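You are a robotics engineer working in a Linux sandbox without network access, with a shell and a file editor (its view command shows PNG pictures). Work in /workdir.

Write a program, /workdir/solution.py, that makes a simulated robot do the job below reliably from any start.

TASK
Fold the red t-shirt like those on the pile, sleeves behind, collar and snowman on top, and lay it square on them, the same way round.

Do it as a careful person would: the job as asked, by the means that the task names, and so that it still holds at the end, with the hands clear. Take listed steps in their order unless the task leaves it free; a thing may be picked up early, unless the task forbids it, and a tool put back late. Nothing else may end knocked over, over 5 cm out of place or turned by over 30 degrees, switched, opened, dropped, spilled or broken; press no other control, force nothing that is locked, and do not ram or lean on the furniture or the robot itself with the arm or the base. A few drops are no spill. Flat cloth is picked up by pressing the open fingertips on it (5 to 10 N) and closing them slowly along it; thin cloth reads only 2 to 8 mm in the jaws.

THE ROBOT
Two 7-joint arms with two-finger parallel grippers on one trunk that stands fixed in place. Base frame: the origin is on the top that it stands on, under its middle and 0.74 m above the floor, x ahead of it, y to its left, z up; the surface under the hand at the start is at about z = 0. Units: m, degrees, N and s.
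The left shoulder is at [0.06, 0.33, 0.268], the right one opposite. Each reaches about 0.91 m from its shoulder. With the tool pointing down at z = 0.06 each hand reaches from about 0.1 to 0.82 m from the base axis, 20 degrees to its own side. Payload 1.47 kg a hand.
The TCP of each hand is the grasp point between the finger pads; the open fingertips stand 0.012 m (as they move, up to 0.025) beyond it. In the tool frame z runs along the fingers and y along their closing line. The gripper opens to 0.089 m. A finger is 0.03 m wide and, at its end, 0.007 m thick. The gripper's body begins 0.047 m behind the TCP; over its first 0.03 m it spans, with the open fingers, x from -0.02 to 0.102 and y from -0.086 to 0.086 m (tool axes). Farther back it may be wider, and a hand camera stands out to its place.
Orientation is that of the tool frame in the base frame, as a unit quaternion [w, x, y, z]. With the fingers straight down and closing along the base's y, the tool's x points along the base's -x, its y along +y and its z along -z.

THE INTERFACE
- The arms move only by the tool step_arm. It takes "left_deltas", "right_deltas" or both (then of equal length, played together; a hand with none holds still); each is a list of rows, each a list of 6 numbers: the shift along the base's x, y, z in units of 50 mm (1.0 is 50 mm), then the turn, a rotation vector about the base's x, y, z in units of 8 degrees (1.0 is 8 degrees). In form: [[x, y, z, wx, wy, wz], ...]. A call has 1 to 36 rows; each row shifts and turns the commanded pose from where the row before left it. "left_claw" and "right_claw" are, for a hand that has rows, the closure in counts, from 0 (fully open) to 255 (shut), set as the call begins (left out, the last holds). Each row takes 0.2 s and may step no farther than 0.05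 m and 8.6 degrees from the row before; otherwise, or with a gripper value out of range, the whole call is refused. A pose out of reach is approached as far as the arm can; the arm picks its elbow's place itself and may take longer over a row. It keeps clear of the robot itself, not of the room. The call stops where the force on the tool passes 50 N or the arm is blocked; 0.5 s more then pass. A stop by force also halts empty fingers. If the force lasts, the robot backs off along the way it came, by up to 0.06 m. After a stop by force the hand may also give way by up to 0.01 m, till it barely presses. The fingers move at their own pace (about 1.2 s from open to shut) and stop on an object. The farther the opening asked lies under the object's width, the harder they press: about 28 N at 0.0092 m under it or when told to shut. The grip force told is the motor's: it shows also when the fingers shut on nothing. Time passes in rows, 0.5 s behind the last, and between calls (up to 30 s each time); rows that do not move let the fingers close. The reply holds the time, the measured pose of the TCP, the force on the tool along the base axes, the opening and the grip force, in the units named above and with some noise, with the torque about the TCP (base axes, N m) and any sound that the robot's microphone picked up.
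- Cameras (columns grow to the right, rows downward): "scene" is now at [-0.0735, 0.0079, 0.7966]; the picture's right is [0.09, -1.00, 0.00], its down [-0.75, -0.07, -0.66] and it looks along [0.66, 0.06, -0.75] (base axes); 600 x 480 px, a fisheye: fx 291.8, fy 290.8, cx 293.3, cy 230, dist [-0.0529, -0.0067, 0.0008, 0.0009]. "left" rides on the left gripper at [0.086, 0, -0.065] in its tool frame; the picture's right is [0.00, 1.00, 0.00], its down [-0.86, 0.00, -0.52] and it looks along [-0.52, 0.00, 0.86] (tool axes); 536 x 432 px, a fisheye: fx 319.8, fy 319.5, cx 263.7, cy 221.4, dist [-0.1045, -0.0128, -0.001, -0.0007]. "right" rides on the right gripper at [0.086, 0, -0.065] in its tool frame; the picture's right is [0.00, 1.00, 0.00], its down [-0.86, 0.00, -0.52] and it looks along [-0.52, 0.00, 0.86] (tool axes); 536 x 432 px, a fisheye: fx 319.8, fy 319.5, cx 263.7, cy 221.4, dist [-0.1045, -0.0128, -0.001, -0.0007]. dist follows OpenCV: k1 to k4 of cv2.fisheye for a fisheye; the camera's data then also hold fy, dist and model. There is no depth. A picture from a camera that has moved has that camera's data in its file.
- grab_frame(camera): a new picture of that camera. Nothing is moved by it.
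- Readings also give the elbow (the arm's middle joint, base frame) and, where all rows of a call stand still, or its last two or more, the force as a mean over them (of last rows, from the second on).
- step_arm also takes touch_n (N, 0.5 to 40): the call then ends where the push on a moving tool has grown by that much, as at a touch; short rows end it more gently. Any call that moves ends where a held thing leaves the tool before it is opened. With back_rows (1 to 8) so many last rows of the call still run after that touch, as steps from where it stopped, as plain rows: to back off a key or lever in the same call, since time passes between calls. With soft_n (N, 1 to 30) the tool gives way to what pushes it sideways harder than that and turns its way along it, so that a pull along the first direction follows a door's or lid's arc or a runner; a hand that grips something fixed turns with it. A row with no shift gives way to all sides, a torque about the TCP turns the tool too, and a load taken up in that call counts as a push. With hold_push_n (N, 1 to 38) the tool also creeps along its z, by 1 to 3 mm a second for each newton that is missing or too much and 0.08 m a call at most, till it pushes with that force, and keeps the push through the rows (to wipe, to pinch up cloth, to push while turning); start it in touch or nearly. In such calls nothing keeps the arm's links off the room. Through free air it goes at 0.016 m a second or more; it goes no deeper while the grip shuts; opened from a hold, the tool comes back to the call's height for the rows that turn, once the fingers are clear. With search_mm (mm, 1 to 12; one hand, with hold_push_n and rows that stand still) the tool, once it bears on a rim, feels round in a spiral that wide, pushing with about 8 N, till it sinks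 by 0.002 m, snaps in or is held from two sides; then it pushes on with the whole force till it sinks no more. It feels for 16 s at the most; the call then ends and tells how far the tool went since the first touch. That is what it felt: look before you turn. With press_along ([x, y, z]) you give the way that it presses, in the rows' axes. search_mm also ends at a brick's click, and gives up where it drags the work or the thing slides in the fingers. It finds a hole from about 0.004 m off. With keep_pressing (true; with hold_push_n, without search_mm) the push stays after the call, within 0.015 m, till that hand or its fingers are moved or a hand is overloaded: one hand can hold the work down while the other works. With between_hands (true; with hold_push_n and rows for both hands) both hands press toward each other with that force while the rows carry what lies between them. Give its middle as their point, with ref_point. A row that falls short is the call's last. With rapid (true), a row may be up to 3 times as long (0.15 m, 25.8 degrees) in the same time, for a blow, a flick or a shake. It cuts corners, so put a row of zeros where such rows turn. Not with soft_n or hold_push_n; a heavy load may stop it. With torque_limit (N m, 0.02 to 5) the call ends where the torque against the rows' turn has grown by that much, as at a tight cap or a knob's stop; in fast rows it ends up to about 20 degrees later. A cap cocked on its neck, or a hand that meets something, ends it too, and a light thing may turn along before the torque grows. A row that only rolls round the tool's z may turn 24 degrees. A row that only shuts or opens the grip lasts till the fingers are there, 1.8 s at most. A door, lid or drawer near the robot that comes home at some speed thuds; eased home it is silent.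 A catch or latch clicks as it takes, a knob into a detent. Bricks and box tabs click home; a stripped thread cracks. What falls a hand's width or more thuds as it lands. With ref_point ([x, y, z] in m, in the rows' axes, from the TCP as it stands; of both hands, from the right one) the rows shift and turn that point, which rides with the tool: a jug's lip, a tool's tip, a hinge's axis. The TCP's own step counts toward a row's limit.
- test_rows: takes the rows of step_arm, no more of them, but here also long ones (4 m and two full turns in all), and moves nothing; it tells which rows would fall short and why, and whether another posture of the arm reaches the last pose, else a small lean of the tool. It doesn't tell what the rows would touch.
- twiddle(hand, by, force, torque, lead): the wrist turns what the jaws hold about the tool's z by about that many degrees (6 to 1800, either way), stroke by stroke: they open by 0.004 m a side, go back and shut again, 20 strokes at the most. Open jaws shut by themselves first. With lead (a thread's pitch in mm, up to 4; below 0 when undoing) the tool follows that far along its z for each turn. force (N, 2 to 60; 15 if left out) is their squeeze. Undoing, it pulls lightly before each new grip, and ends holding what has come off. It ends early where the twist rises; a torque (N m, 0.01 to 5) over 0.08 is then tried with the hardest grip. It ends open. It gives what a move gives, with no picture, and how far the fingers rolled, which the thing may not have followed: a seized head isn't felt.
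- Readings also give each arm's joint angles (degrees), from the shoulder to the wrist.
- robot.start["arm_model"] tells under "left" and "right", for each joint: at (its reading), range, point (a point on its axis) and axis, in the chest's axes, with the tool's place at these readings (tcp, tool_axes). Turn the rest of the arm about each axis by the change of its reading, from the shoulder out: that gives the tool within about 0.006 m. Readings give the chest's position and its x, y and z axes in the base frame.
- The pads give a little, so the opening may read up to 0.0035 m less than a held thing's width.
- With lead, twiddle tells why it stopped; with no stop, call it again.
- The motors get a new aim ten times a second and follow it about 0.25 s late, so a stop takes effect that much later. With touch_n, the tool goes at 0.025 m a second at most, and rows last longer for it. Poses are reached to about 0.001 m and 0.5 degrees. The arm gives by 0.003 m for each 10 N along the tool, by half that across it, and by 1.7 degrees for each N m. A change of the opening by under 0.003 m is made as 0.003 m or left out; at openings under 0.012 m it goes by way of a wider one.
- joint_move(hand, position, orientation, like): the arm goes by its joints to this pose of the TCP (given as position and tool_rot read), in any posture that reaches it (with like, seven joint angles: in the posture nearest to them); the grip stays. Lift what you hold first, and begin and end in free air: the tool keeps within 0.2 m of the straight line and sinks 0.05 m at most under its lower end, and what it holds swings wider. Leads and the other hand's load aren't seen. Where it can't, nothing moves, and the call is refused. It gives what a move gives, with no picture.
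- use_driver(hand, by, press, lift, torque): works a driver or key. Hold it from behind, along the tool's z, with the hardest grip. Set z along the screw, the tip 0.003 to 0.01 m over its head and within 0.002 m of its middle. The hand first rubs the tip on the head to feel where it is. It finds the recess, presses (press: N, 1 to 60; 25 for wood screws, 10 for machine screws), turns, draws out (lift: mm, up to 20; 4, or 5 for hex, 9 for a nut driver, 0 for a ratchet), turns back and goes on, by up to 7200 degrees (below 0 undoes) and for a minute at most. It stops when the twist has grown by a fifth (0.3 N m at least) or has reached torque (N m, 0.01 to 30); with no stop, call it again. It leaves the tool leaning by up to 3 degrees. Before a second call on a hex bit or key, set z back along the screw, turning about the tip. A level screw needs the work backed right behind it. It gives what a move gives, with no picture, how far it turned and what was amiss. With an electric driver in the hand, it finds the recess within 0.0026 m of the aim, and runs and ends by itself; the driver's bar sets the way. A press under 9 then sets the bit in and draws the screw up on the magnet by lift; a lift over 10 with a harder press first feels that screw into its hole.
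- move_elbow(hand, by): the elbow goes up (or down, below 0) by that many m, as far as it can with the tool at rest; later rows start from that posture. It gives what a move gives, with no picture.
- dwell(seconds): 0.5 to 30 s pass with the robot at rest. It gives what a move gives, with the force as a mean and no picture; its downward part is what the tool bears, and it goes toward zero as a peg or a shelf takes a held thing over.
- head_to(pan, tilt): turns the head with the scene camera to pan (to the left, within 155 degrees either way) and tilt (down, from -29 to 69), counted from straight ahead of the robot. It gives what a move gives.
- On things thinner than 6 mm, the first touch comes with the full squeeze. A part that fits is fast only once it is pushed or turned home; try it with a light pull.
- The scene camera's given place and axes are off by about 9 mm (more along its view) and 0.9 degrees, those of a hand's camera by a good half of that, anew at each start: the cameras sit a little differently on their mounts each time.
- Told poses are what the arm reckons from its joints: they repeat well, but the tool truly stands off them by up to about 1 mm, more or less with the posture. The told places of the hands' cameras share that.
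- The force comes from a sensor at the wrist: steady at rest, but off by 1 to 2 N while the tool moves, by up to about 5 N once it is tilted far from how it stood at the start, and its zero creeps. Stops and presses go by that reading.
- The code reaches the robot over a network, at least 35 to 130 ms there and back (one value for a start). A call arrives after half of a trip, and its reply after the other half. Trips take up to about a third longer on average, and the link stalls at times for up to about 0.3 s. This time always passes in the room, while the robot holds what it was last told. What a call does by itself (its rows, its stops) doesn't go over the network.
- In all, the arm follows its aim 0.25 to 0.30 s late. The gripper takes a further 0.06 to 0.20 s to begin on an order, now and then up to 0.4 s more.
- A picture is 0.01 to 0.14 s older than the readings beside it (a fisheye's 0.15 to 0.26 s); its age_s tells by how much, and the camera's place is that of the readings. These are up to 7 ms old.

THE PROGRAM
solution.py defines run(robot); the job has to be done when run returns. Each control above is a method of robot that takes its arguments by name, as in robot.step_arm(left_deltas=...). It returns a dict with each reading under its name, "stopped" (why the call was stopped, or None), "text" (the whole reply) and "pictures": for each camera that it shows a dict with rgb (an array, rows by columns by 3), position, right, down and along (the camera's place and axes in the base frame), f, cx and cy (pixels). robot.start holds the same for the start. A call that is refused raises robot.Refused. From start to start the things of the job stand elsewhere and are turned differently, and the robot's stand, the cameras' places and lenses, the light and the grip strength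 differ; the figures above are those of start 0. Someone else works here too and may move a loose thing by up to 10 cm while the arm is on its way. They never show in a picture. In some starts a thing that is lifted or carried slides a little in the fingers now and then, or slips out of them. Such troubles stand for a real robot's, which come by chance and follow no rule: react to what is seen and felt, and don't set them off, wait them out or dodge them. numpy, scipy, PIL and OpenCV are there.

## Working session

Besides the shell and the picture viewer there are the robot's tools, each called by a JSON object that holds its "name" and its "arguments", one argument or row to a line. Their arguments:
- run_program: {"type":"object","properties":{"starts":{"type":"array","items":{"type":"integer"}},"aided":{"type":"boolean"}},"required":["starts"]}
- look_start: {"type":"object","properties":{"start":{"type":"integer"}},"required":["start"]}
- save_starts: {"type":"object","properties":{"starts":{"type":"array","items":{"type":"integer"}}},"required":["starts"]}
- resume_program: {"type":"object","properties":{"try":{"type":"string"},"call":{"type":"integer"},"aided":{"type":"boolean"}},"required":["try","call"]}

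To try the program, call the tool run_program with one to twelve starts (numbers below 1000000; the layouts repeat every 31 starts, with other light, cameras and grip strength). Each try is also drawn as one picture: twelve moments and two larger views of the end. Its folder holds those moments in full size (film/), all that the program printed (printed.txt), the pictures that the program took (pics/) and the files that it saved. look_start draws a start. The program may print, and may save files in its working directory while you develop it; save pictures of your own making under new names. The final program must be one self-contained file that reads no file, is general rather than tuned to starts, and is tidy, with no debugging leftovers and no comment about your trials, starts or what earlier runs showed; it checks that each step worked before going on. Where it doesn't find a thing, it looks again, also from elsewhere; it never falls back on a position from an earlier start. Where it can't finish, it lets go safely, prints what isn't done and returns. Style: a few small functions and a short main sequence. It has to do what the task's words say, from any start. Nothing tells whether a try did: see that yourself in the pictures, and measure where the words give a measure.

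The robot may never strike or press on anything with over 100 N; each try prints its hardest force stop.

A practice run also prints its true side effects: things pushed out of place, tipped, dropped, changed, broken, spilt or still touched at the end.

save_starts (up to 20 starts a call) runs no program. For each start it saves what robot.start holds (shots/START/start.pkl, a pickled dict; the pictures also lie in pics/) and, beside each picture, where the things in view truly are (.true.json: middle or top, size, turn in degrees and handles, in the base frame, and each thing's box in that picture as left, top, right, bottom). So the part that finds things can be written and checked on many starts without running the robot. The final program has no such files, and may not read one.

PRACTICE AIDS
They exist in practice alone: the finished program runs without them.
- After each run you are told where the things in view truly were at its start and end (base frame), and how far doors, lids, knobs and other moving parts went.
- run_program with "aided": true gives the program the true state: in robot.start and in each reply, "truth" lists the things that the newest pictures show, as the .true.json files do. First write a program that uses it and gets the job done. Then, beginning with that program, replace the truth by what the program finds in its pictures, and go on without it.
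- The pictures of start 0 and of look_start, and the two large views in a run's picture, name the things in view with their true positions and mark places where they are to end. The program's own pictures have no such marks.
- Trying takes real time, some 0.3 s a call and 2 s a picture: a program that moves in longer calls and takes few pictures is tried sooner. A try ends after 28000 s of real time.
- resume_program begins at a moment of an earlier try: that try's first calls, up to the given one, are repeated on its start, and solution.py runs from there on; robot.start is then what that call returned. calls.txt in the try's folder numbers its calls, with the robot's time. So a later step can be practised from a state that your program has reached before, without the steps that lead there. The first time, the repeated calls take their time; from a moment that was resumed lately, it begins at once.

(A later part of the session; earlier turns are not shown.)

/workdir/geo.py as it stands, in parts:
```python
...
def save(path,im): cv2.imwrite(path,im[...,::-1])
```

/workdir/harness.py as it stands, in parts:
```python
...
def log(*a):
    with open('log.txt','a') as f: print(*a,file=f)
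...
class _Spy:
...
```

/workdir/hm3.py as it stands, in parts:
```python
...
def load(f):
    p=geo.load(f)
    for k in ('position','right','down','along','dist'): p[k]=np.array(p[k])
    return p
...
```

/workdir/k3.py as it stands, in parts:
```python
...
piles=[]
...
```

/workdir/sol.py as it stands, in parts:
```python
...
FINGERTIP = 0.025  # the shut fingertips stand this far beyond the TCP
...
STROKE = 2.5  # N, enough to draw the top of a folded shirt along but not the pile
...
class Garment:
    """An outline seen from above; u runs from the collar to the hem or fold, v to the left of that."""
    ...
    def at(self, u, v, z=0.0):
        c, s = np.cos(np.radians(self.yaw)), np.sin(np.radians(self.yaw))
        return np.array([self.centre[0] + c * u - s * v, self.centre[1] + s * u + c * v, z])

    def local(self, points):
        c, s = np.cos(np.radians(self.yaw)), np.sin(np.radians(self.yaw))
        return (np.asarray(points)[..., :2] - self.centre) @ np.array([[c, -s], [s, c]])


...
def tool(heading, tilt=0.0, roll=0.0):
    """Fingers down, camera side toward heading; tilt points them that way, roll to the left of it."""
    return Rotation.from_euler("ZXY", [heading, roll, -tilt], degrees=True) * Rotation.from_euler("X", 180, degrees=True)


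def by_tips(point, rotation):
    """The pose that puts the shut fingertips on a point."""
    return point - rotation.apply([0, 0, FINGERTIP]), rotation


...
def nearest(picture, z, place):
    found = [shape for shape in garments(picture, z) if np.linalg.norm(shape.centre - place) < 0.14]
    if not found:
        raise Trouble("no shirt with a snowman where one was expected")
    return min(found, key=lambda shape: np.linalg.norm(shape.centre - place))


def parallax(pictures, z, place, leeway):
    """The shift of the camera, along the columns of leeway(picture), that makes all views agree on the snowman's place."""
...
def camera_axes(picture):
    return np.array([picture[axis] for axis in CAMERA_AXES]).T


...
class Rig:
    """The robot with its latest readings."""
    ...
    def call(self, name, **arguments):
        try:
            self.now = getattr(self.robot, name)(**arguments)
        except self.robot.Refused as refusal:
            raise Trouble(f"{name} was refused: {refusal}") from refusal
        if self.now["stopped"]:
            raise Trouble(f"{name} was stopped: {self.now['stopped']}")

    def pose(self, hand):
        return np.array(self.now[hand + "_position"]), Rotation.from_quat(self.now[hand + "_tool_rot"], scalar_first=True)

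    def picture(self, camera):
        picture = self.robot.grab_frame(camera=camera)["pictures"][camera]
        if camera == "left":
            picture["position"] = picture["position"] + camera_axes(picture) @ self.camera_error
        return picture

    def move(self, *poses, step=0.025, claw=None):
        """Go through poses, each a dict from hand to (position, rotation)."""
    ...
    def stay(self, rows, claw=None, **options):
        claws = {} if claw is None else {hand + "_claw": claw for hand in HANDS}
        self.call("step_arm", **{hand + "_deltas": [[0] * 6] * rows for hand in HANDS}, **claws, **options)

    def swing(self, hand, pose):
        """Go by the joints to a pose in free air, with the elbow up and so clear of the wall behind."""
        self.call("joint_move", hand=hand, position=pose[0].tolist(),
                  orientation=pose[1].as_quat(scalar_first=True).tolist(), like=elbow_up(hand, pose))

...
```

{"name": "run_program", "arguments": {
  "starts": [1024,1100,1103,1106,1109,1112,1115,1118,1121,1124,1127]
}}

```text
start 1024: the program ran to its end; ended at 137 s after 72 calls; force stops 0; side effects: none; picture: runs/071_start1024/film.png
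truly, at the start (base frame, m): red t-shirt middle [0.255, 0.02, 0.002], its own corners (two of the hem, then the upper outer ends) [[0.473, -0.113, 0.002], [0.446, 0.187, 0.003], [0.134, 0.24, 0.003], [0.174, -0.219, 0.003]], the middle of its top edge [0.076, 0.004, 0.002], 100% lying open; folded red t-shirt middle [0.25, 0.424, 0.051], turned 70.0 degrees; folded red t-shirt middle [0.256, 0.431, 0.03], turned 71.0 degrees; folded red t-shirt middle [0.25, 0.427, 0.01], turned 68.0 degrees; yarn peg middle [0.253, -0.47, 0.065], turned 90.0 degrees; yarn peg middle [0.197, -0.47, 0.065], turned 90.0 degrees
truly, at the end (base frame, m): red t-shirt middle [0.263, 0.421, 0.074], its own corners (two of the hem, then the upper outer ends) [[0.168, 0.431, 0.07], [0.179, 0.486, 0.067], [0.23, 0.379, 0.071], [0.249, 0.484, 0.079]], the middle of its top edge [0.171, 0.452, 0.069], 26% lying open; yarn peg middle [0.253, -0.47, 0.065], turned 90.0 degrees; folded red t-shirt middle [0.25, 0.424, 0.051], turned 70.0 degrees; yarn peg middle [0.197, -0.47, 0.065], turned 90.0 degrees; yarn peg middle [0.253, -0.525, 0.065], turned 90.0 degrees; folded red t-shirt middle [0.256, 0.431, 0.03], turned 71.0 degrees; yarn peg middle [0.197, -0.525, 0.065], turned 90.0 degrees; folded red t-shirt middle [0.25, 0.427, 0.01], turned 68.0 degrees; peg block middle [0.225, -0.54, 0.015], turned 90.0 degrees; swift arm middle [0.37, -0.58, 0.008], turned 90.0 degrees
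Done: the shirt lies folded on the pile.

start 1100: the program ran to its end; ended at 123 s after 72 calls; force stops 0; side effects: none; picture: runs/071_start1100/film.png
truly, at the start (base frame, m): red t-shirt middle [0.255, -0.03, 0.002], its own corners (two of the hem, then the upper outer ends) [[0.473, -0.163, 0.002], [0.446, 0.137, 0.003], [0.134, 0.19, 0.003], [0.174, -0.269, 0.003]], the middle of its top edge [0.076, -0.046, 0.002], 100% lying open; folded red t-shirt middle [0.285, 0.386, 0.051], turned 98.0 degrees; folded red t-shirt middle [0.285, 0.39, 0.03], turned 99.0 degrees; folded red t-shirt middle [0.28, 0.383, 0.01], turned 97.0 degrees; yarn peg middle [0.253, -0.52, 0.065], turned 90.0 degrees
truly, at the end (base frame, m): red t-shirt middle [0.299, 0.393, 0.074], its own corners (two of the hem, then the upper outer ends) [[0.206, 0.355, 0.068], [0.207, 0.397, 0.075], [0.27, 0.345, 0.07], [0.271, 0.439, 0.077]], the middle of its top edge [0.201, 0.378, 0.072], 26% lying open; folded red t-shirt middle [0.285, 0.386, 0.051], turned 98.0 degrees; yarn peg middle [0.253, -0.52, 0.065], turned 90.0 degrees; folded red t-shirt middle [0.285, 0.39, 0.03], turned 99.0 degrees; yarn peg middle [0.197, -0.52, 0.065], turned 90.0 degrees; folded red t-shirt middle [0.28, 0.383, 0.01], turned 97.0 degrees; yarn peg middle [0.253, -0.575, 0.065], turned 90.0 degrees; yarn peg middle [0.197, -0.575, 0.065], turned 90.0 degrees; peg block middle [0.225, -0.59, 0.015], turned 90.0 degrees; swift arm middle [0.37, -0.63, 0.008], turned 90.0 degrees
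Done: the shirt lies folded on the pile.

start 1103: the program ran to its end; ended at 126 s after 72 calls; force stops 0; side effects: none; picture: runs/071_start1103/film.png
truly, at the start (base frame, m): red t-shirt middle [0.255, -0.03, 0.002], its own corners (two of the hem, then the upper outer ends) [[0.473, -0.163, 0.002], [0.446, 0.137, 0.003], [0.134, 0.19, 0.003], [0.174, -0.269, 0.003]], the middle of its top edge [0.076, -0.046, 0.002], 100% lying open; folded red t-shirt middle [0.348, 0.279, 0.051], turned 80.0 degrees; folded red t-shirt middle [0.351, 0.286, 0.03], turned 81.0 degrees; folded red t-shirt middle [0.345, 0.281, 0.01], turned 78.0 degrees; yarn peg middle [0.253, -0.52, 0.065], turned 90.0 degrees; yarn peg middle [0.197, -0.52, 0.065], turned 90.0 degrees; yarn peg middle [0.253, -0.575, 0.065], turned 90.0 degrees
truly, at the end (base frame, m): red t-shirt middle [0.365, 0.28, 0.076], its own corners (two of the hem, then the upper outer ends) [[0.279, 0.277, 0.064], [0.299, 0.318, 0.071], [0.33, 0.286, 0.066], [0.343, 0.342, 0.079]], the middle of its top edge [0.265, 0.296, 0.065], 26% lying open; folded red t-shirt middle [0.348, 0.279, 0.051], turned 80.0 degrees; yarn peg middle [0.253, -0.52, 0.065], turned 90.0 degrees; folded red t-shirt middle [0.351, 0.286, 0.03], turned 81.0 degrees; yarn peg middle [0.197, -0.52, 0.065], turned 90.0 degrees; folded red t-shirt middle [0.345, 0.281, 0.01], turned 78.0 degrees; yarn peg middle [0.253, -0.575, 0.065], turned 90.0 degrees; yarn peg middle [0.197, -0.575, 0.065], turned 90.0 degrees; peg block middle [0.225, -0.59, 0.015], turned 90.0 degrees; swift arm middle [0.37, -0.63, 0.008], turned 90.0 degrees
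Done: the shirt lies folded on the pile.

start 1106: the program ran to its end; ended at 125 s after 72 calls; force stops 0; side effects: none; picture: runs/071_start1106/film.png
truly, at the start (base frame, m): red t-shirt middle [0.255, -0.03, 0.002], its own corners (two of the hem, then the upper outer ends) [[0.473, -0.163, 0.002], [0.446, 0.137, 0.003], [0.134, 0.19, 0.003], [0.175, -0.269, 0.003]], the middle of its top edge [0.076, -0.046, 0.002], 100% lying open; folded red t-shirt middle [0.336, 0.277, 0.051], turned 91.0 degrees; folded red t-shirt middle [0.336, 0.282, 0.03], turned 92.0 degrees; folded red t-shirt middle [0.33, 0.277, 0.01], turned 90.0 degrees; yarn peg middle [0.253, -0.52, 0.065], turned 90.0 degrees
truly, at the end (base frame, m): red t-shirt middle [0.346, 0.28, 0.074], its own corners (two of the hem, then the upper outer ends) [[0.256, 0.254, 0.07], [0.252, 0.295, 0.074], [0.316, 0.243, 0.07], [0.306, 0.337, 0.086]], the middle of its top edge [0.247, 0.277, 0.073], 26% lying open; folded red t-shirt middle [0.336, 0.277, 0.051], turned 91.0 degrees; yarn peg middle [0.253, -0.52, 0.065], turned 90.0 degrees; folded red t-shirt middle [0.336, 0.282, 0.03], turned 92.0 degrees; yarn peg middle [0.197, -0.52, 0.065], turned 90.0 degrees; folded red t-shirt middle [0.33, 0.277, 0.01], turned 90.0 degrees; yarn peg middle [0.253, -0.575, 0.065], turned 90.0 degrees; yarn peg middle [0.197, -0.575, 0.065], turned 90.0 degrees; peg block middle [0.225, -0.59, 0.015], turned 90.0 degrees; swift arm middle [0.37, -0.63, 0.008], turned 90.0 degrees
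Done: the shirt lies folded on the pile.

start 1109: the program ran to its end; ended at 127 s after 72 calls; force stops 0; side effects: none; picture: runs/071_start1109/film.png
truly, at the start (base frame, m): red t-shirt middle [0.255, -0.03, 0.002], its own corners (two of the hem, then the upper outer ends) [[0.473, -0.163, 0.002], [0.446, 0.137, 0.003], [0.134, 0.19, 0.003], [0.174, -0.269, 0.003]], the middle of its top edge [0.076, -0.046, 0.002], 100% lying open; folded red t-shirt middle [0.272, 0.386, 0.051], turned 115.0 degrees; yarn peg middle [0.253, -0.52, 0.065], turned 90.0 degrees; folded red t-shirt middle [0.272, 0.392, 0.03], turned 116.0 degrees; folded red t-shirt middle [0.269, 0.383, 0.01], turned 114.0 degrees; yarn peg middle [0.197, -0.52, 0.065], turned 90.0 degrees
truly, at the end (base frame, m): red t-shirt middle [0.281, 0.39, 0.072], its own corners (two of the hem, then the upper outer ends) [[0.211, 0.34, 0.069], [0.193, 0.373, 0.07], [0.24, 0.361, 0.068], [0.205, 0.387, 0.072]], the middle of its top edge [0.199, 0.34, 0.069], 29% lying open; folded red t-shirt middle [0.273, 0.386, 0.051], turned 115.0 degrees; yarn peg middle [0.253, -0.52, 0.065], turned 90.0 degrees; folded red t-shirt middle [0.272, 0.392, 0.03], turned 116.0 degrees; yarn peg middle [0.197, -0.52, 0.065], turned 90.0 degrees; folded red t-shirt middle [0.269, 0.383, 0.01], turned 114.0 degrees; yarn peg middle [0.253, -0.575, 0.065], turned 90.0 degrees; yarn peg middle [0.197, -0.575, 0.065], turned 90.0 degrees; peg block middle [0.225, -0.59, 0.015], turned 90.0 degrees; swift arm middle [0.37, -0.63, 0.008], turned 90.0 degrees
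Done: the shirt lies folded on the pile.

start 1112: the program ran to its end; ended at 151 s after 84 calls; force stops 0; side effects: tee is still touched; picture: runs/071_start1112/film.png
truly, at the start (base frame, m): red t-shirt middle [0.255, -0.03, 0.002], its own corners (two of the hem, then the upper outer ends) [[0.473, -0.163, 0.002], [0.446, 0.137, 0.003], [0.134, 0.19, 0.003], [0.174, -0.269, 0.003]], the middle of its top edge [0.076, -0.046, 0.002], 100% lying open; folded red t-shirt middle [0.33, 0.325, 0.051], turned 94.0 degrees; folded red t-shirt middle [0.33, 0.329, 0.03], turned 95.0 degrees; folded red t-shirt middle [0.325, 0.324, 0.01], turned 93.0 degrees; yarn peg middle [0.253, -0.52, 0.065], turned 90.0 degrees; yarn peg middle [0.197, -0.52, 0.065], turned 90.0 degrees; yarn peg middle [0.253, -0.575, 0.065], turned 90.0 degrees; yarn peg middle [0.197, -0.575, 0.065], turned 90.0 degrees
truly, at the end (base frame, m): red t-shirt middle [0.373, 0.295, 0.177], its own corners (two of the hem, then the upper outer ends) [[0.448, 0.203, 0.004], [0.357, 0.25, 0.066], [0.314, 0.355, 0.211], [0.327, 0.259, 0.076]], the middle of its top edge [0.316, 0.337, 0.296], 14% lying open; folded red t-shirt middle [0.329, 0.327, 0.051], turned 94.0 degrees; yarn peg middle [0.253, -0.52, 0.065], turned 90.0 degrees; folded red t-shirt middle [0.329, 0.33, 0.03], turned 95.0 degrees; yarn peg middle [0.197, -0.52, 0.065], turned 90.0 degrees; folded red t-shirt middle [0.324, 0.325, 0.01], turned 92.0 degrees; yarn peg middle [0.253, -0.575, 0.065], turned 90.0 degrees; yarn peg middle [0.197, -0.575, 0.065], turned 90.0 degrees; peg block middle [0.225, -0.59, 0.015], turned 90.0 degrees; swift arm middle [0.37, -0.63, 0.008], turned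 90.0 degrees
Not done: the shirt lies folded on the pile, but is out of square by 16.5 cm.

start 1115: the program ran to its end; ended at 124 s after 72 calls; force stops 0; side effects: none; picture: runs/071_start1115/film.png
truly, at the start (base frame, m): red t-shirt middle [0.255, -0.03, 0.002], its own corners (two of the hem, then the upper outer ends) [[0.473, -0.163, 0.002], [0.446, 0.137, 0.003], [0.134, 0.19, 0.003], [0.174, -0.269, 0.003]], the middle of its top edge [0.076, -0.046, 0.002], 100% lying open; folded red t-shirt middle [0.365, 0.293, 0.051], turned 92.0 degrees; folded red t-shirt middle [0.365, 0.298, 0.03], turned 93.0 degrees; folded red t-shirt middle [0.36, 0.293, 0.01], turned 90.0 degrees; yarn peg middle [0.253, -0.52, 0.065], turned 90.0 degrees; yarn peg middle [0.197, -0.52, 0.065], turned 90.0 degrees
truly, at the end (base frame, m): red t-shirt middle [0.379, 0.293, 0.074], its own corners (two of the hem, then the upper outer ends) [[0.281, 0.258, 0.07], [0.281, 0.312, 0.07], [0.37, 0.241, 0.07], [0.346, 0.354, 0.078]], the middle of its top edge [0.283, 0.283, 0.069], 25% lying open; folded red t-shirt middle [0.365, 0.293, 0.051], turned 92.0 degrees; yarn peg middle [0.253, -0.52, 0.065], turned 90.0 degrees; folded red t-shirt middle [0.365, 0.298, 0.03], turned 93.0 degrees; yarn peg middle [0.197, -0.52, 0.065], turned 90.0 degrees; folded red t-shirt middle [0.36, 0.293, 0.01], turned 90.0 degrees; yarn peg middle [0.253, -0.575, 0.065], turned 90.0 degrees; yarn peg middle [0.197, -0.575, 0.065], turned 90.0 degrees; peg block middle [0.225, -0.59, 0.015], turned 90.0 degrees; swift arm middle [0.37, -0.63, 0.008], turned 90.0 degrees
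Done: the shirt lies folded on the pile.

start 1118: the program ran to its end; ended at 129 s after 72 calls; force stops 0; side effects: none; picture: runs/071_start1118/film.png
truly, at the start (base frame, m): red t-shirt middle [0.255, -0.03, 0.002], its own corners (two of the hem, then the upper outer ends) [[0.473, -0.163, 0.002], [0.446, 0.137, 0.003], [0.134, 0.19, 0.003], [0.174, -0.269, 0.003]], the middle of its top edge [0.076, -0.046, 0.002], 100% lying open; folded red t-shirt middle [0.281, 0.327, 0.051], turned 79.0 degrees; folded red t-shirt middle [0.284, 0.334, 0.03], turned 80.0 degrees; folded red t-shirt middle [0.278, 0.329, 0.01], turned 78.0 degrees; yarn peg middle [0.253, -0.52, 0.065], turned 90.0 degrees; yarn peg middle [0.197, -0.52, 0.065], turned 90.0 degrees
truly, at the end (base frame, m): red t-shirt middle [0.299, 0.325, 0.074], its own corners (two of the hem, then the upper outer ends) [[0.203, 0.321, 0.07], [0.205, 0.361, 0.071], [0.279, 0.269, 0.071], [0.275, 0.39, 0.085]], the middle of its top edge [0.204, 0.336, 0.076], 25% lying open; folded red t-shirt middle [0.281, 0.327, 0.051], turned 79.0 degrees; yarn peg middle [0.253, -0.52, 0.065], turned 90.0 degrees; folded red t-shirt middle [0.284, 0.334, 0.03], turned 80.0 degrees; yarn peg middle [0.197, -0.52, 0.065], turned 90.0 degrees; folded red t-shirt middle [0.278, 0.329, 0.01], turned 78.0 degrees; yarn peg middle [0.253, -0.575, 0.065], turned 90.0 degrees; yarn peg middle [0.197, -0.575, 0.065], turned 90.0 degrees; peg block middle [0.225, -0.59, 0.015], turned 90.0 degrees; swift arm middle [0.37, -0.63, 0.008], turned 90.0 degrees
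Done: the shirt lies folded on the pile.

start 1121: the program ran to its end; ended at 127 s after 72 calls; force stops 0; side effects: none; picture: runs/071_start1121/film.png
truly, at the start (base frame, m): red t-shirt middle [0.255, -0.03, 0.002], its own corners (two of the hem, then the upper outer ends) [[0.473, -0.163, 0.002], [0.446, 0.137, 0.003], [0.134, 0.19, 0.003], [0.174, -0.269, 0.003]], the middle of its top edge [0.076, -0.046, 0.002], 100% lying open; folded red t-shirt middle [0.314, 0.307, 0.051], turned 64.0 degrees; folded red t-shirt middle [0.322, 0.313, 0.03], turned 65.0 degrees; yarn peg middle [0.253, -0.52, 0.065], turned 90.0 degrees; folded red t-shirt middle [0.315, 0.31, 0.01], turned 62.0 degrees; yarn peg middle [0.197, -0.52, 0.065], turned 90.0 degrees; yarn peg middle [0.253, -0.575, 0.065], turned 90.0 degrees; yarn peg middle [0.197, -0.575, 0.065], turned 90.0 degrees
truly, at the end (base frame, m): red t-shirt middle [0.329, 0.299, 0.074], its own corners (two of the hem, then the upper outer ends) [[0.232, 0.32, 0.067], [0.262, 0.396, 0.072], [0.297, 0.25, 0.072], [0.326, 0.363, 0.082]], the middle of its top edge [0.239, 0.333, 0.068], 26% lying open; folded red t-shirt middle [0.314, 0.307, 0.051], turned 64.0 degrees; yarn peg middle [0.253, -0.52, 0.065], turned 90.0 degrees; folded red t-shirt middle [0.322, 0.313, 0.03], turned 65.0 degrees; yarn peg middle [0.197, -0.52, 0.065], turned 90.0 degrees; folded red t-shirt middle [0.315, 0.31, 0.01], turned 62.0 degrees; yarn peg middle [0.253, -0.575, 0.065], turned 90.0 degrees; yarn peg middle [0.197, -0.575, 0.065], turned 90.0 degrees; peg block middle [0.225, -0.59, 0.015], turned 90.0 degrees; swift arm middle [0.37, -0.63, 0.008], turned 90.0 degrees
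Done: the shirt lies folded on the pile.

start 1124: the program ran to its end; ended at 130 s after 72 calls; force stops 0; side effects: none; picture: runs/071_start1124/film.png
truly, at the start (base frame, m): red t-shirt middle [0.255, -0.03, 0.002], its own corners (two of the hem, then the upper outer ends) [[0.473, -0.163, 0.002], [0.446, 0.137, 0.003], [0.134, 0.19, 0.003], [0.174, -0.269, 0.003]], the middle of its top edge [0.076, -0.046, 0.002], 100% lying open; folded red t-shirt middle [0.293, 0.384, 0.051], turned 88.0 degrees; folded red t-shirt middle [0.293, 0.391, 0.03], turned 89.0 degrees; folded red t-shirt middle [0.288, 0.385, 0.01], turned 87.0 degrees; yarn peg middle [0.253, -0.52, 0.065], turned 90.0 degrees; yarn peg middle [0.197, -0.52, 0.065], turned 90.0 degrees; yarn peg middle [0.253, -0.575, 0.065], turned 90.0 degrees
truly, at the end (base frame, m): red t-shirt middle [0.305, 0.386, 0.073], its own corners (two of the hem, then the upper outer ends) [[0.203, 0.352, 0.066], [0.208, 0.41, 0.074], [0.287, 0.335, 0.071], [0.272, 0.447, 0.079]], the middle of its top edge [0.21, 0.388, 0.074], 26% lying open; folded red t-shirt middle [0.293, 0.384, 0.051], turned 88.0 degrees; yarn peg middle [0.253, -0.52, 0.065], turned 90.0 degrees; folded red t-shirt middle [0.293, 0.391, 0.03], turned 89.0 degrees; yarn peg middle [0.197, -0.52, 0.065], turned 90.0 degrees; folded red t-shirt middle [0.288, 0.385, 0.01], turned 87.0 degrees; yarn peg middle [0.253, -0.575, 0.065], turned 90.0 degrees; yarn peg middle [0.197, -0.575, 0.065], turned 90.0 degrees; peg block middle [0.225, -0.59, 0.015], turned 90.0 degrees; swift arm middle [0.37, -0.63, 0.008], turned 90.0 degrees
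Done: the shirt lies folded on the pile.

start 1127: the program ran to its end; ended at 128 s after 72 calls; force stops 0; side effects: none; picture: runs/071_start1127/film.png
truly, at the start (base frame, m): red t-shirt middle [0.255, -0.03, 0.002], its own corners (two of the hem, then the upper outer ends) [[0.473, -0.163, 0.002], [0.446, 0.137, 0.003], [0.134, 0.19, 0.003], [0.174, -0.269, 0.003]], the middle of its top edge [0.076, -0.046, 0.002], 100% lying open; folded red t-shirt middle [0.315, 0.356, 0.051], turned 89.0 degrees; yarn peg middle [0.253, -0.52, 0.065], turned 90.0 degrees; folded red t-shirt middle [0.316, 0.363, 0.03], turned 90.0 degrees; folded red t-shirt middle [0.311, 0.357, 0.01], turned 88.0 degrees; yarn peg middle [0.197, -0.52, 0.065], turned 90.0 degrees; yarn peg middle [0.253, -0.575, 0.065], turned 90.0 degrees; yarn peg middle [0.197, -0.575, 0.065], turned 90.0 degrees
truly, at the end (base frame, m): red t-shirt middle [0.33, 0.353, 0.074], its own corners (two of the hem, then the upper outer ends) [[0.228, 0.331, 0.081], [0.234, 0.376, 0.072], [0.32, 0.293, 0.072], [0.297, 0.416, 0.083]], the middle of its top edge [0.235, 0.349, 0.084], 24% lying open; folded red t-shirt middle [0.315, 0.356, 0.051], turned 89.0 degrees; yarn peg middle [0.253, -0.52, 0.065], turned 90.0 degrees; folded red t-shirt middle [0.316, 0.363, 0.03], turned 90.0 degrees; yarn peg middle [0.197, -0.52, 0.065], turned 90.0 degrees; folded red t-shirt middle [0.311, 0.357, 0.01], turned 88.0 degrees; yarn peg middle [0.253, -0.575, 0.065], turned 90.0 degrees; yarn peg middle [0.197, -0.575, 0.065], turned 90.0 degrees; peg block middle [0.225, -0.59, 0.015], turned 90.0 degrees; swift arm middle [0.37, -0.63, 0.008], turned 90.0 degrees
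Done: the shirt lies folded on the pile.
```

View /workdir/runs/071_start1112/film.png

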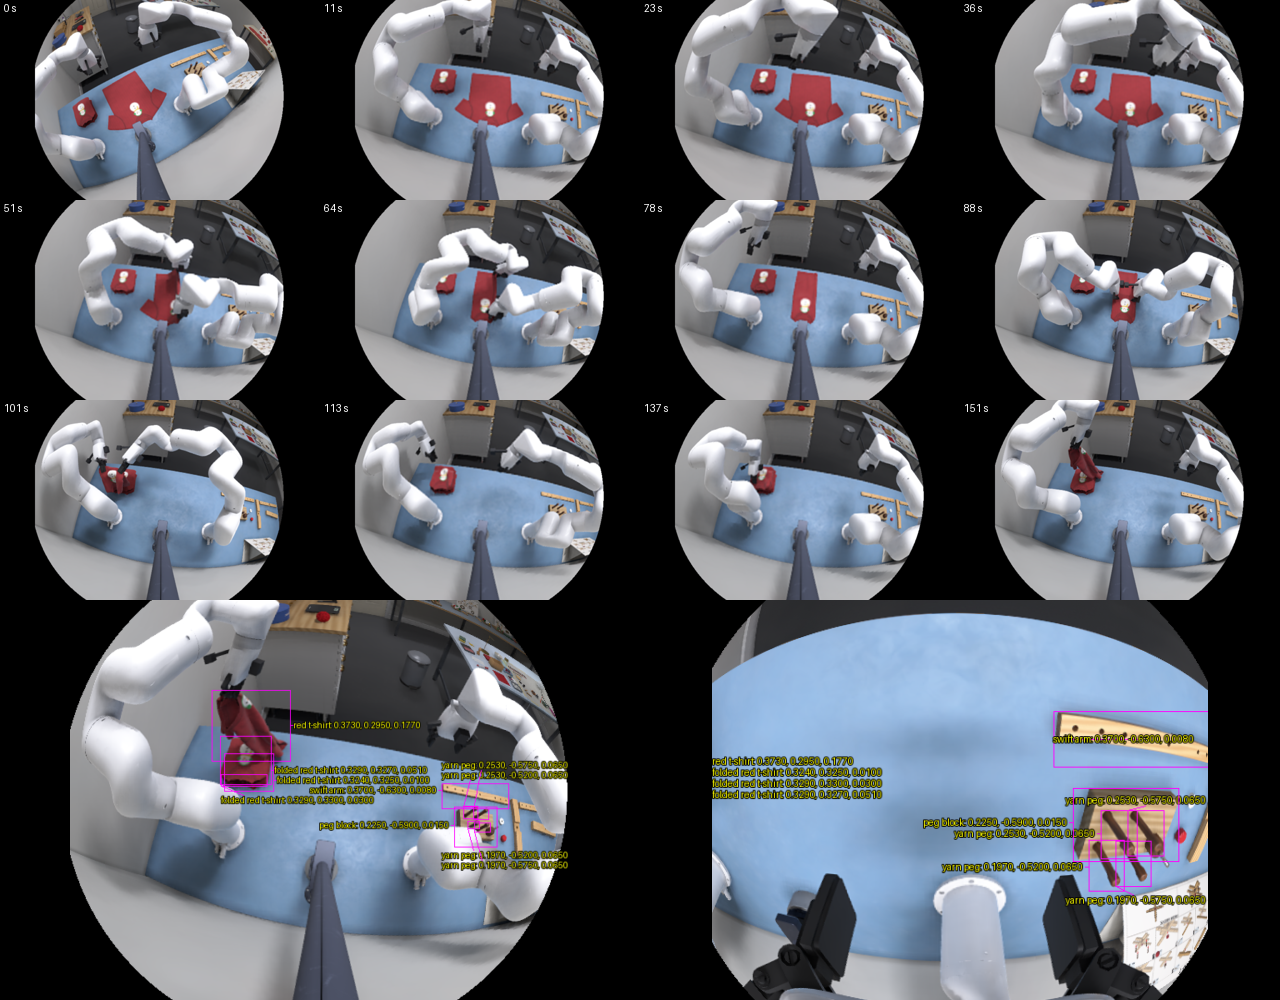

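```bash
cd /workdir && cat runs/071_start1112/printed.txt; tail -n 32 runs/071_start1112/calls.txt | cut -c1-220; ls runs/071_start1112/pics | grep png; ls runs/071_start1112/film
```

```text
Not done: the shirt lies folded on the pile, but is out of square by 16.5 cm.
53 88.1 s grab_frame
54 90.4 s step_arm
55 94.1 s step_arm
56 95.7 s step_arm
57 100.5 s step_arm
58 100.6 s grab_frame
59 102.8 s step_arm
60 107.4 s step_arm
61 108.8 s step_arm
62 110.9 s step_arm
63 113.5 s step_arm
64 115.4 s joint_move
65 117.9 s joint_move
66 120.6 s step_arm
67 122.0 s joint_move
68 123.1 s dwell
69 123.1 s grab_frame
70 125.1 s joint_move
71 126.2 s dwell
72 126.2 s grab_frame
73 127.7 s joint_move
74 130.4 s step_arm
75 131.8 s step_arm
76 137.4 s step_arm
77 139.0 s step_arm
78 145.2 s step_arm
79 146.6 s joint_move
80 147.7 s dwell
81 147.8 s grab_frame
82 149.7 s joint_move
83 150.8 s dwell
84 150.8 s grab_frame
000_left.png
000_right.png
000_scene.png
007_scene.png
011_left.png
015_left.png
018_left.png
022_left.png
025_left.png
029_left.png
034_scene.png
051_scene.png
054_left.png
058_left.png
061_left.png
066_scene.png
073_scene.png
087_left.png
090_left.png
102_left.png
105_left.png
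00_0s.png
01_11s.png
02_23s.png
03_36s.png
04_51s.png
05_64s.png
06_78s.png
07_88s.png
08_101s.png
09_113s.png
10_137s.png
11_151s.png
```

```bash
cd /workdir && python3 -c "
from PIL import Image
d='runs/071_start1112/'
fs=[d+'pics/090_left.png',d+'pics/102_left.png',d+'pics/105_left.png']
ims=[Image.open(f).convert('RGB') for f in fs]
f=Image.open(d+'film/10_137s.png').convert('RGB'); print(f.size)
w,h=f.size
ims.append(f.crop((int(w*0.2),int(h*0.15),int(w*0.55),int(h*0.15+w*0.35*432/536))).resize((536,432),Image.LANCZOS))
o=Image.new('RGB',(1072,864))
for i,im in enumerate(ims): o.paste(im,((i%2)*536,(i//2)*432))
o.save('tmp/a.png')
"; python3 ev2.py 071
```

```text
(640, 400)
        left right fold collar dW dL stick fill motif yaw rough
071_1024 0 -1 6 5 -1 11 3 90 -5 -1 3.9
071_1100 6 -3 9 8 3 17 7 87 -6 -2 2.7
071_1103 -1 -4 13 11 -5 24 2 89 -11 -3 2.6
071_1106 1 4 5 11 5 16 13 86 0 -4 4.9
071_1109 7 17 9 9 24 18 14 84 -4 0 3.5
071_1112 -1 68 25 53 67 78 4 79 40 9 12.4
071_1115 -2 4 0 8 2 8 7 89 -2 0 6.2
071_1118 -1 3 9 7 2 16 9 87 0 0 3.9
071_1121 -2 5 8 1 3 9 4 91 -6 -1 5.3
071_1124 0 4 6 6 4 12 11 88 1 -2 4.4
071_1127 -2 6 7 8 4 15 7 87 -8 -5 6.4
071 mean 0.5 9.4 8.8 11.5 9.8 20.4 7.4 86.9 -0.1 -0.9 5.1 | sd 3.0 19.3 6.0 13.4 19.3 18.7 3.8 3.1 13.0 3.4 2.6 | stick>15: 0 >12: 2 max edge 68
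```

View /workdir/tmp/a.png

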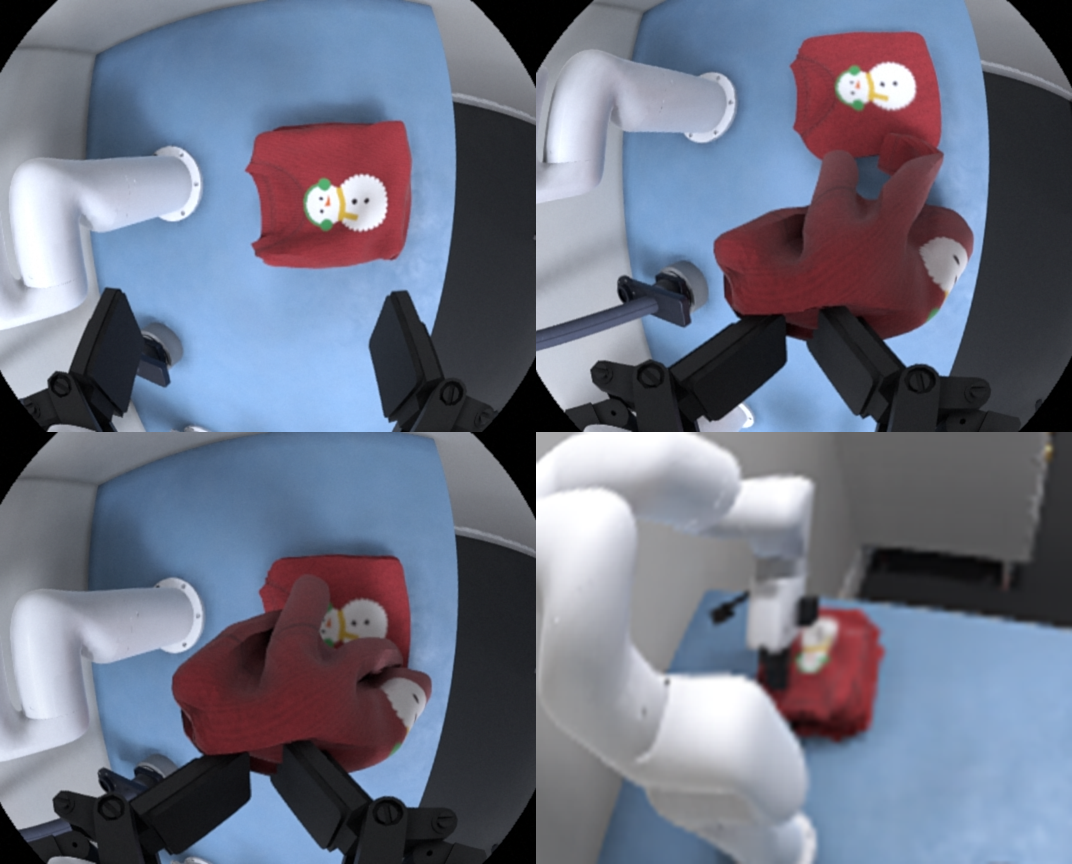

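```bash
cd /workdir && cat e_st.py; echo ------; cat bx.sh; echo -----; cat st.py | head -60; echo ----; cat harness.py | head -40
```

```text
def run(robot):
    spy=_Spy(robot); rig=Rig(spy)
    rig.call("head_to", pan=10, tilt=65); park(rig); scene=rig.picture('scene'); calibrate(rig,scene)
    pile=find_pile(rig,scene)
    for shift in (0.035,-0.035):
        try: straighten(rig,pile,shift); look_down(rig,pile.centre+[0.06,-0.09],0.44,roll=20); look_down(rig,pile.centre+[0.05,0.04],0.44,roll=20)
        except Trouble as t: print('Trouble',shift,t); let_go(rig)
------
# sh bx.sh e_x.py RUN_DIR "params"
python3 - "$@" <<'P'
import sys,re
e,d,q=sys.argv[1:4]
L=open(f'runs/{d}/log.txt').read().split('\n')
def g(l): return [*eval(re.search(r'c=(\[.*?\])',l).group(1)),*[float(re.search(' '+k+r'=([-\d.]+)',l).group(1)) for k in('yaw','L','W')]]
S=g([l for l in L if 'top=0.012' in l][-1]); PL=g([l for l in L if 'measure_pile' in l][-2])[:3]
src=''.join(open(f).read() for f in('sol.py','harness.py','exp.py',e))+f"Q=dict({q},S={S},PL={PL})\n"
compile(src,'s','exec'); open('solution.py','w').write(src)
P
-----
import sys,glob,re,json
for pat in sys.argv[1:]:
  rows=[]
  for d in sorted(glob.glob(f'runs/{pat}_start*'),key=lambda d:int(d.split('start')[1])):
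    L=open(d+'/log.txt').read().split('\n')
    S={l.split()[1]:json.loads(l.split(None,2)[2]) for l in L if l.startswith('   S ')}
    if 'end' not in S: continue
    mp=[l for l in L if 'measure_pile' in l][-1]; g=lambda l,k:round(1000*float(re.search(' '+k+r'=([-\d.]+)',l).group(1)))
    f=lambda k:' '.join('%d'%S[s][k][1] for s in S)
    rows.append((L[0][8:],f"{d.split('start')[1]:>2} hR {f(0)} | hL {f(1)} | sL {f(2)} | sR {f(3)} | u hem {S['end'][0][0]} {S['end'][1][0]} neck {S['end'][4][:2]} W{g(mp,'W')} sp{g(mp,'span')} L{g(mp,'L')}"))
  last=None
  for v,r in sorted(rows,key=lambda x:x[0]):
    if v!=last: print(v); last=v
    print(r)
----


# ================= development harness =================
import time as _time
def log(*a):
    with open('log.txt','a') as f: print(*a,file=f)
def _fmt(g):
    return f"c={np.round(g.centre,3).tolist()} yaw={g.yaw:.1f} L={g.length:.3f} W={g.width:.3f} span={g.span:.3f} motif={np.round(g.local(g.motif),3).tolist()} top={g.top:.3f}"
class _Spy:
    def __init__(s,r): s.r=r; s.start=r.start; s.Refused=r.Refused; s.n=0; s.snap=False; s.seen=set()
    def truth(s,l):
        for t in l.get('truth',[]):
            if t['name']=='red t-shirt': log('   T',*[f'{k}={t[k]}'.replace(', ',',') for k in t if k not in('name','box','lies_open')])
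        f=[t for t in l.get('truth',[]) if t['name'].startswith('folded') and t['centre'][2]>0.045]
        if f and getattr(s,'pl',None)!=f[0]['centre']: s.pl=f[0]['centre']; log('   PILE',[f[0]['centre'][:2],f[0]['yaw']-90])
    def __getattr__(s,name):
        def f(**k):
            s.n+=1
            try: l=getattr(s.r,name)(**k)
            except s.Refused as e: log(s.n,name,'REFUSED',e); raise
            if name=='test_rows': log(s.n,name,l['text']); return l
            if name not in('grab_frame','dwell'):
                log(s.n,name,'t=%.1f'%l['time'],l['stopped'] or '',*[f"| {h[0]} {np.round(l[h+'_position'],3).tolist()} Fx{l[h+'_force'][0]} Fz{l[h+'_force'][2]} w{l[h+'_gripper_width']} g{l[h+'_grip_force']} q{np.round(l[h+'_joint angles']).astype(int).tolist()}".replace(', ',',') for h in HANDS])
                for ln in l['text'].split('\n'):
                    if (':' not in ln or 'hardest' in ln or 'short' in ln or 'row' in ln) and ln not in s.seen: log('    !',ln); s.seen.add(ln)
            if s.snap and name=='step_arm' and max(l[h+'_gripper_width'] for h in HANDS)<0.035:
                for c in s.snap: s.n+=1; m=s.r.grab_frame(camera=c)
                s.truth(m)
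            return l
        return f
def _trace(name):
    f=globals()[name]
    def g(*a,**k):
        r=f(*a,**k)
        for x in (r if isinstance(r,(list,tuple)) else [r]):
            if isinstance(x,Garment) and x.motif is not None: log('  ',name,_fmt(x))
        if name=='parallax': log('   parallax',np.round(r,4))
        return r
    globals()[name]=g
_run=run
```

```bash
cd /workdir && for d in runs/067_* runs/069_* runs/070_* runs/071_*; do echo -n "$(basename $d):$(wc -l < $d/calls.txt) "; done; echo; cat co.py | head -50
```

```text
067_start1023:72 067_start1026:72 067_start1029:72 067_start1031:72 067_start1034:72 067_start1037:72 067_start1040:72 067_start1043:72 067_start1046:72 067_start1049:72 067_start1051:84 067_start1053:72 069_start1024:132 069_start1025:84 069_start1027:72 069_start1028:84 069_start1030:84 069_start1032:72 069_start1033:72 069_start1035:72 069_start1036:72 070_start1038:84 070_start1039:84 070_start1041:72 070_start1042:72 070_start1044:72 070_start1045:72 070_start1047:84 070_start1048:84 070_start1050:72 070_start1052:72 071_start1024:72 071_start1100:72 071_start1103:72 071_start1106:72 071_start1109:72 071_start1112:84 071_start1115:72 071_start1118:72 071_start1121:72 071_start1124:72 071_start1127:72 
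"""collar offset as seen in the last picture, against the truth where logged"""
import sys,glob,re,json,numpy as np,cv2,geo,sol
from k3 import piles
from ev2 import view,U,V
from scipy import ndimage
def feats(p,c,al,z):
    im,b,s,_=view(p,c,al,z); r,g,bl=cv2.GaussianBlur(im.astype(np.float32),(0,0),1).transpose(2,0,1)
    e=s&(g>1.15*r)&(g>1.1*bl); P=np.c_[U[s],V[s]]; m=P.mean(0); w=np.linalg.eigh(np.cov(P.T))[1][:,1]; w*=np.sign(w[0])
    return m,np.array([U[e].mean(),V[e].mean()]),(m-0.1*w),b
for pat in sys.argv[1:]:
  for d in sorted(glob.glob(f'runs/{pat}_start*'),key=lambda d:int(d.split('start')[1])):
    n=int(d.split('start')[1]); c,al=piles[n%31]; c=np.array(c); fs=sorted(glob.glob(d+'/pics/*left.png'))
    pos=lambda f:np.array(json.load(open(f[:-3]+'json'))['position'])
    last=geo.load(fs[-1]); first=geo.load(min(fs[:9],key=lambda f:np.linalg.norm(pos(f)-last['position'])))
    m0,e0,n0,b0=feats(first,c,al,0.06); m1,e1,n1,b1=feats(last,c,al,0.079)
    axis=(V[b0].max()+V[b0].min())/2
    try: S=[json.loads(l.split(None,2)[2]) for l in open(d+'/log.txt') if l.startswith('   S end')][-1][4][1]
    except Exception: S=''
    f=lambda x:'%d'%round(1000*(x[1]-axis))
    print(d[5:].replace('_start','_'),'pile',f(m0),f(e0),f(n0),'| top',f(m1),f(e1),f(n1),'|',S)
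```

```bash
cd /workdir && cat > sk.py <<'E'
"""replay the program's measures offline: pile, stack before / after the stroke"""
import sys,glob,json,numpy as np,geo,sol
from dataclasses import replace
from multiprocessing import Pool
from k3 import piles
def measure(fs,err,place,top):
    ps=[geo.load(f) for f in fs]
    for p in ps: p['position']=p['position']+sol.camera_axes(p)@err
    top-=sol.parallax(ps,top,place,lambda p:np.eye(3)[:,2:])[0]
    return replace(sol.nearest(ps[1],top-0.008,place),top=top)
def one(d):
    try:
        n=int(d.split('start')[1]); c=np.array(piles[n%31][0]); fs=sorted(glob.glob(d+'/pics/*left.png'))
        ncalls=len(open(d+'/calls.txt').readlines())
        if ncalls not in (72,84): return d,None
        err=sol.parallax([geo.load(f) for f in fs[1:4]],0.003,np.array([0.27,0.0]),sol.camera_axes)
        pile=measure(fs[7:9],err,c,0.05)
        out=[measure(fs[10:12],err,pile.centre,pile.top)]
        if ncalls==84: out.append(measure(fs[12:14],err,pile.centre,pile.top))
        return d,(err,pile,out)
    except Exception as e: return d,repr(e)
if __name__=='__main__':
    ds=[d for pat in sys.argv[1:] for d in sorted(glob.glob(f'runs/{pat}_start*'))]
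    import pickle
    R=Pool(4).map(one,ds); pickle.dump(R,open('tmp/sk.pkl','wb'))
    S=[]
    for d,r in R:
        if not isinstance(r,tuple): print(d,r); continue
        err,pile,out=r; S.append(1000*pile.local(out[0].collar)[1])
        if abs(S[-1])>9: print(d[5:],'pile collar %d |'%(1000*pile.local(pile.collar)[1]),*['skew %d motif %d mid %d |'%tuple(1000*pile.local(x)[1] for x in (s.collar,s.motif,s.centre)) for s in out])
    print(np.round(sorted(S)).astype(int), np.mean(S), np.std(S))
E
python3 sk.py 057 058 059 067 069 070 071; nproc
```

```text
057_start125 pile collar -2 | skew 12 motif 0 mid 2 |
057_start133 pile collar -1 | skew -9 motif -5 mid 1 |
057_start140 pile collar 0 | skew -9 motif -1 mid 0 |
057_start148 pile collar 0 | skew -15 motif -8 mid -2 |
057_start150 pile collar -2 | skew -10 motif -8 mid 0 |
runs/057_start153 Trouble('no shirt with a snowman where one was expected')
058_start408 pile collar -3 | skew -10 motif -5 mid 0 |
runs/058_start440 Trouble('no shirt with a snowman where one was expected')
058_start472 pile collar -1 | skew -10 motif -8 mid 0 |
058_start504 pile collar -2 | skew -24 motif -8 mid 0 |
runs/058_start538 Trouble('no shirt with a snowman where one was expected')
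058_start570 pile collar -2 | skew -21 motif -11 mid 0 |
058_start637 pile collar -3 | skew -15 motif -10 mid 0 |
058_start669 pile collar -2 | skew 9 motif 1 mid 6 |
runs/059_start957 Trouble('no shirt with a snowman where one was expected')
059_start958 pile collar -1 | skew -24 motif -9 mid -1 |
059_start960 pile collar -2 | skew -20 motif -10 mid -1 |
067_start1051 pile collar -1 | skew -15 motif -8 mid -1 | skew -5 motif -4 mid 0 |
067_start1053 pile collar -2 | skew 9 motif 0 mid 3 |
runs/069_start1024 None
069_start1025 pile collar -3 | skew -19 motif -14 mid 0 | skew -4 motif -9 mid 0 |
069_start1028 pile collar -1 | skew -19 motif -6 mid 0 | skew -7 motif -3 mid 1 |
069_start1030 pile collar -3 | skew -17 motif -10 mid 0 | skew -4 motif -5 mid 2 |
069_start1033 pile collar -2 | skew -11 motif -13 mid -1 |
069_start1036 pile collar -2 | skew -9 motif -12 mid 0 |
070_start1038 pile collar -2 | skew -23 motif -11 mid -2 | skew -6 motif -5 mid 0 |
070_start1039 pile collar 0 | skew -16 motif -9 mid -2 | skew -8 motif -5 mid -1 |
070_start1047 pile collar -1 | skew -12 motif -3 mid 0 | skew -3 motif 1 mid 0 |
070_start1048 pile collar -2 | skew -12 motif -10 mid 0 | skew -3 motif -7 mid 2 |
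070_start1050 pile collar -2 | skew -10 motif -8 mid 0 |
071_start1109 pile collar -1 | skew -11 motif -9 mid 0 |
071_start1112 pile collar -2 | skew -15 motif -10 mid -1 | skew -44 motif 2 mid -50 |
071_start1121 pile collar -3 | skew -9 motif -8 mid 0 |
[-25 -24 -24 -21 -21 -20 -20 -17 -17 -16 -16 -15 -15 -12 -12 -12 -12 -11 -11 -10 -10 -10 -10  -9  -9  -9  -8  -8  -8  -8  -7  -6  -6  -6  -6  -5  -5  -4  -4  -3  -3  -2
  -2  -2  -2  -2  -2  -1  -1  -1   0   0   0   0   0   1   1   1   1   1   2   3   3   4   5   6   6   6   9  10  12] -5.939440057577999 8.404249319424897
2
```

```bash
cd /workdir && python3 - <<'E'
import pickle,sol
for d,r in pickle.load(open('tmp/sk.pkl','rb')):
    if '1112' in d: print(r)
E
sed -n 40,80p harness.py
```

```text
(array([0.00355703, 0.0008599 , 0.00480181]), Garment(centre=array([0.32909911, 0.32855528]), yaw=np.float64(4.476303629962928), length=np.float64(0.18753990692171185), width=np.float64(0.16474849894823465), span=np.float64(0.1729582368815727), motif=array([0.3465398 , 0.32863963]), collar=array([0.23581874, 0.31872559]), top=np.float64(0.05813352000343576)), [Garment(centre=array([0.32655865, 0.3272616 ]), yaw=np.float64(7.455663697543827), length=np.float64(0.19481773775667605), width=np.float64(0.15469143639086863), span=np.float64(0.16897638373843732), motif=array([0.35013971, 0.3198295 ]), collar=array([0.23115788, 0.30562951]), top=np.float64(0.086042858384023)), Garment(centre=array([0.25317695, 0.27171962]), yaw=np.float64(4.4780455838817375), length=np.float64(0.3521069561518396), width=np.float64(0.27038874390275963), span=np.float64(0.3055321010303459), motif=array([0.35207518, 0.33267158]), collar=array([0.08113232, 0.2644131 ]), top=np.float64(0.05289665379341481))])
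_run=run
def run(robot):
    t=_time.time(); spy=_Spy(robot)
    key=tuple(robot.start['head pan, tilt'])
    v=dict(COMMON,**VARIANTS.get(KEYS.get(key),{})); log('variant',v)
    spy.snap=v.pop('snap',False)
    for k,x in v.items():
        if 'P' in globals() and k in P: P[k]=x
        else: globals()[k]=x
    crosswise.__defaults__=(0,CARRY_TILTS)
    for n in TRACE:
        if n in globals(): _trace(n)
    faults(globals().get('FAULT'))
    if 'truth' in robot.start: stages(spy)
    try: _run(spy)
    except Exception as e:
        import traceback; log(traceback.format_exc()); print('CRASH',repr(e)[:100]); return
    spy.truth(robot.grab_frame(camera='scene'))
    log('real',round(_time.time()-t))

def after(spy):
    try:
        rig=Rig(spy); rig.now=spy.dwell(seconds=0.5)
        c=np.array(spy.pl[:2]); rig.swing('right',(np.r_[c+[0,-0.24],0.2],tool(90,55))); rig.move({'right':(np.r_[c+[0,-0.2],0.06],tool(90,60))}); rig.picture('right')
    except Exception as e: log('after',e)

def faults(kind):
    G=globals(); n=[0]
    def once(name,cond,act):
        f=G[name]
        def g(*a,**k):
            if not n[0] and cond(*a,**k): n[0]=1; log('FAULT',kind); return act(f,*a,**k)
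            return f(*a,**k)
        G[name]=g
    if kind=='hover': once('has_moved',lambda rig,*a:bool(rig.trail),lambda *a:True)
    if kind=='strip': once('has_moved',lambda rig,sc,*a:len(a)==2,lambda *a:True)
    if kind=='flat': once('has_moved',lambda *a:True,lambda *a:True)
    def boom(*a,**k): raise Trouble('forced')
    if kind=='lift': once('lay_in_z',lambda *a:True,boom)
    if kind=='lift2': once('carry',lambda *a:True,boom)
    if kind=='late': once('lay_on_pile',lambda *a:True,boom)
```

```bash
cd /workdir && cat > e_sn.py <<'E'

def run(robot):
    spy=_Spy(robot); rig=Rig(spy)
    pile=Garment(np.array([0.32909911, 0.32855528]),4.476303629962928,0.18753990692171185,0.1647,0.17296,top=0.05813352000343576)
    skew=pile.local(np.array([0.23115788, 0.30562951]))[1]; shift=-0.75*skew
    def tips(v, z, roll):
        return by_tips(pile.at(0.04 - pile.length / 2, v, pile.top + z), tool(pile.yaw + 90, 5, roll))
    start = np.sign(shift) * 0.035
    slide = np.r_[(pile.at(0, shift) - pile.at(0, 0)) / 0.05, 0, 0, 0] / 5
    rig.swing("left", tips(start, 0.12, 50))
    rig.stay(1, claw=255)
    rig.move({"left": tips(start, 0.03, 35)})
    rig.call("step_arm", left_deltas=[[0] * 6] * 20 + [slide.tolist()] * 5, hold_push_n=STROKE, press_along=[0, 0, -1])
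    log(rig.now['text']); rig.picture('left')
    log('tip z',(rig.pose('left')[0]+rig.pose('left')[1].apply([0,0,FINGERTIP])))
    for z,r in ((0.03,39),(0.06,43),(0.12,50)):
        rig.move({"left": tips(start + shift, z, r)}); rig.picture('left')
E
cat sol.py harness.py e_sn.py > solution.py
```

```text
(no output)
```

{"name": "resume_program", "arguments": {
  "try": "071_start1112",
  "call": 72
}}

```text
start 1112: the program ran to its end; ended at 141 s after 11 calls; force stops 0; side effects: none; picture: runs/072_start1112/film.png
truly, at the start (base frame, m): red t-shirt middle [0.255, -0.03, 0.002], its own corners (two of the hem, then the upper outer ends) [[0.473, -0.163, 0.002], [0.446, 0.137, 0.003], [0.134, 0.19, 0.003], [0.174, -0.269, 0.003]], the middle of its top edge [0.076, -0.046, 0.002], 100% lying open; folded red t-shirt middle [0.33, 0.325, 0.051], turned 94.0 degrees; folded red t-shirt middle [0.33, 0.329, 0.03], turned 95.0 degrees; folded red t-shirt middle [0.325, 0.324, 0.01], turned 93.0 degrees; yarn peg middle [0.253, -0.52, 0.065], turned 90.0 degrees; yarn peg middle [0.197, -0.52, 0.065], turned 90.0 degrees; yarn peg middle [0.253, -0.575, 0.065], turned 90.0 degrees; yarn peg middle [0.197, -0.575, 0.065], turned 90.0 degrees
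truly, at the end (base frame, m): red t-shirt middle [0.34, 0.33, 0.074], its own corners (two of the hem, then the upper outer ends) [[0.249, 0.309, 0.068], [0.242, 0.365, 0.069], [0.321, 0.284, 0.071], [0.304, 0.385, 0.078]], the middle of its top edge [0.242, 0.319, 0.069], 26% lying open; folded red t-shirt middle [0.33, 0.325, 0.051], turned 94.0 degrees; folded red t-shirt middle [0.33, 0.329, 0.03], turned 95.0 degrees; folded red t-shirt middle [0.325, 0.324, 0.01], turned 93.0 degrees; yarn peg middle [0.253, -0.52, 0.065], turned 90.0 degrees; yarn peg middle [0.197, -0.52, 0.065], turned 90.0 degrees; yarn peg middle [0.253, -0.575, 0.065], turned 90.0 degrees; yarn peg middle [0.197, -0.575, 0.065], turned 90.0 degrees; peg block middle [0.225, -0.59, 0.015], turned 90.0 degrees; swift arm middle [0.37, -0.63, 0.008], turned 90.0 degrees
```

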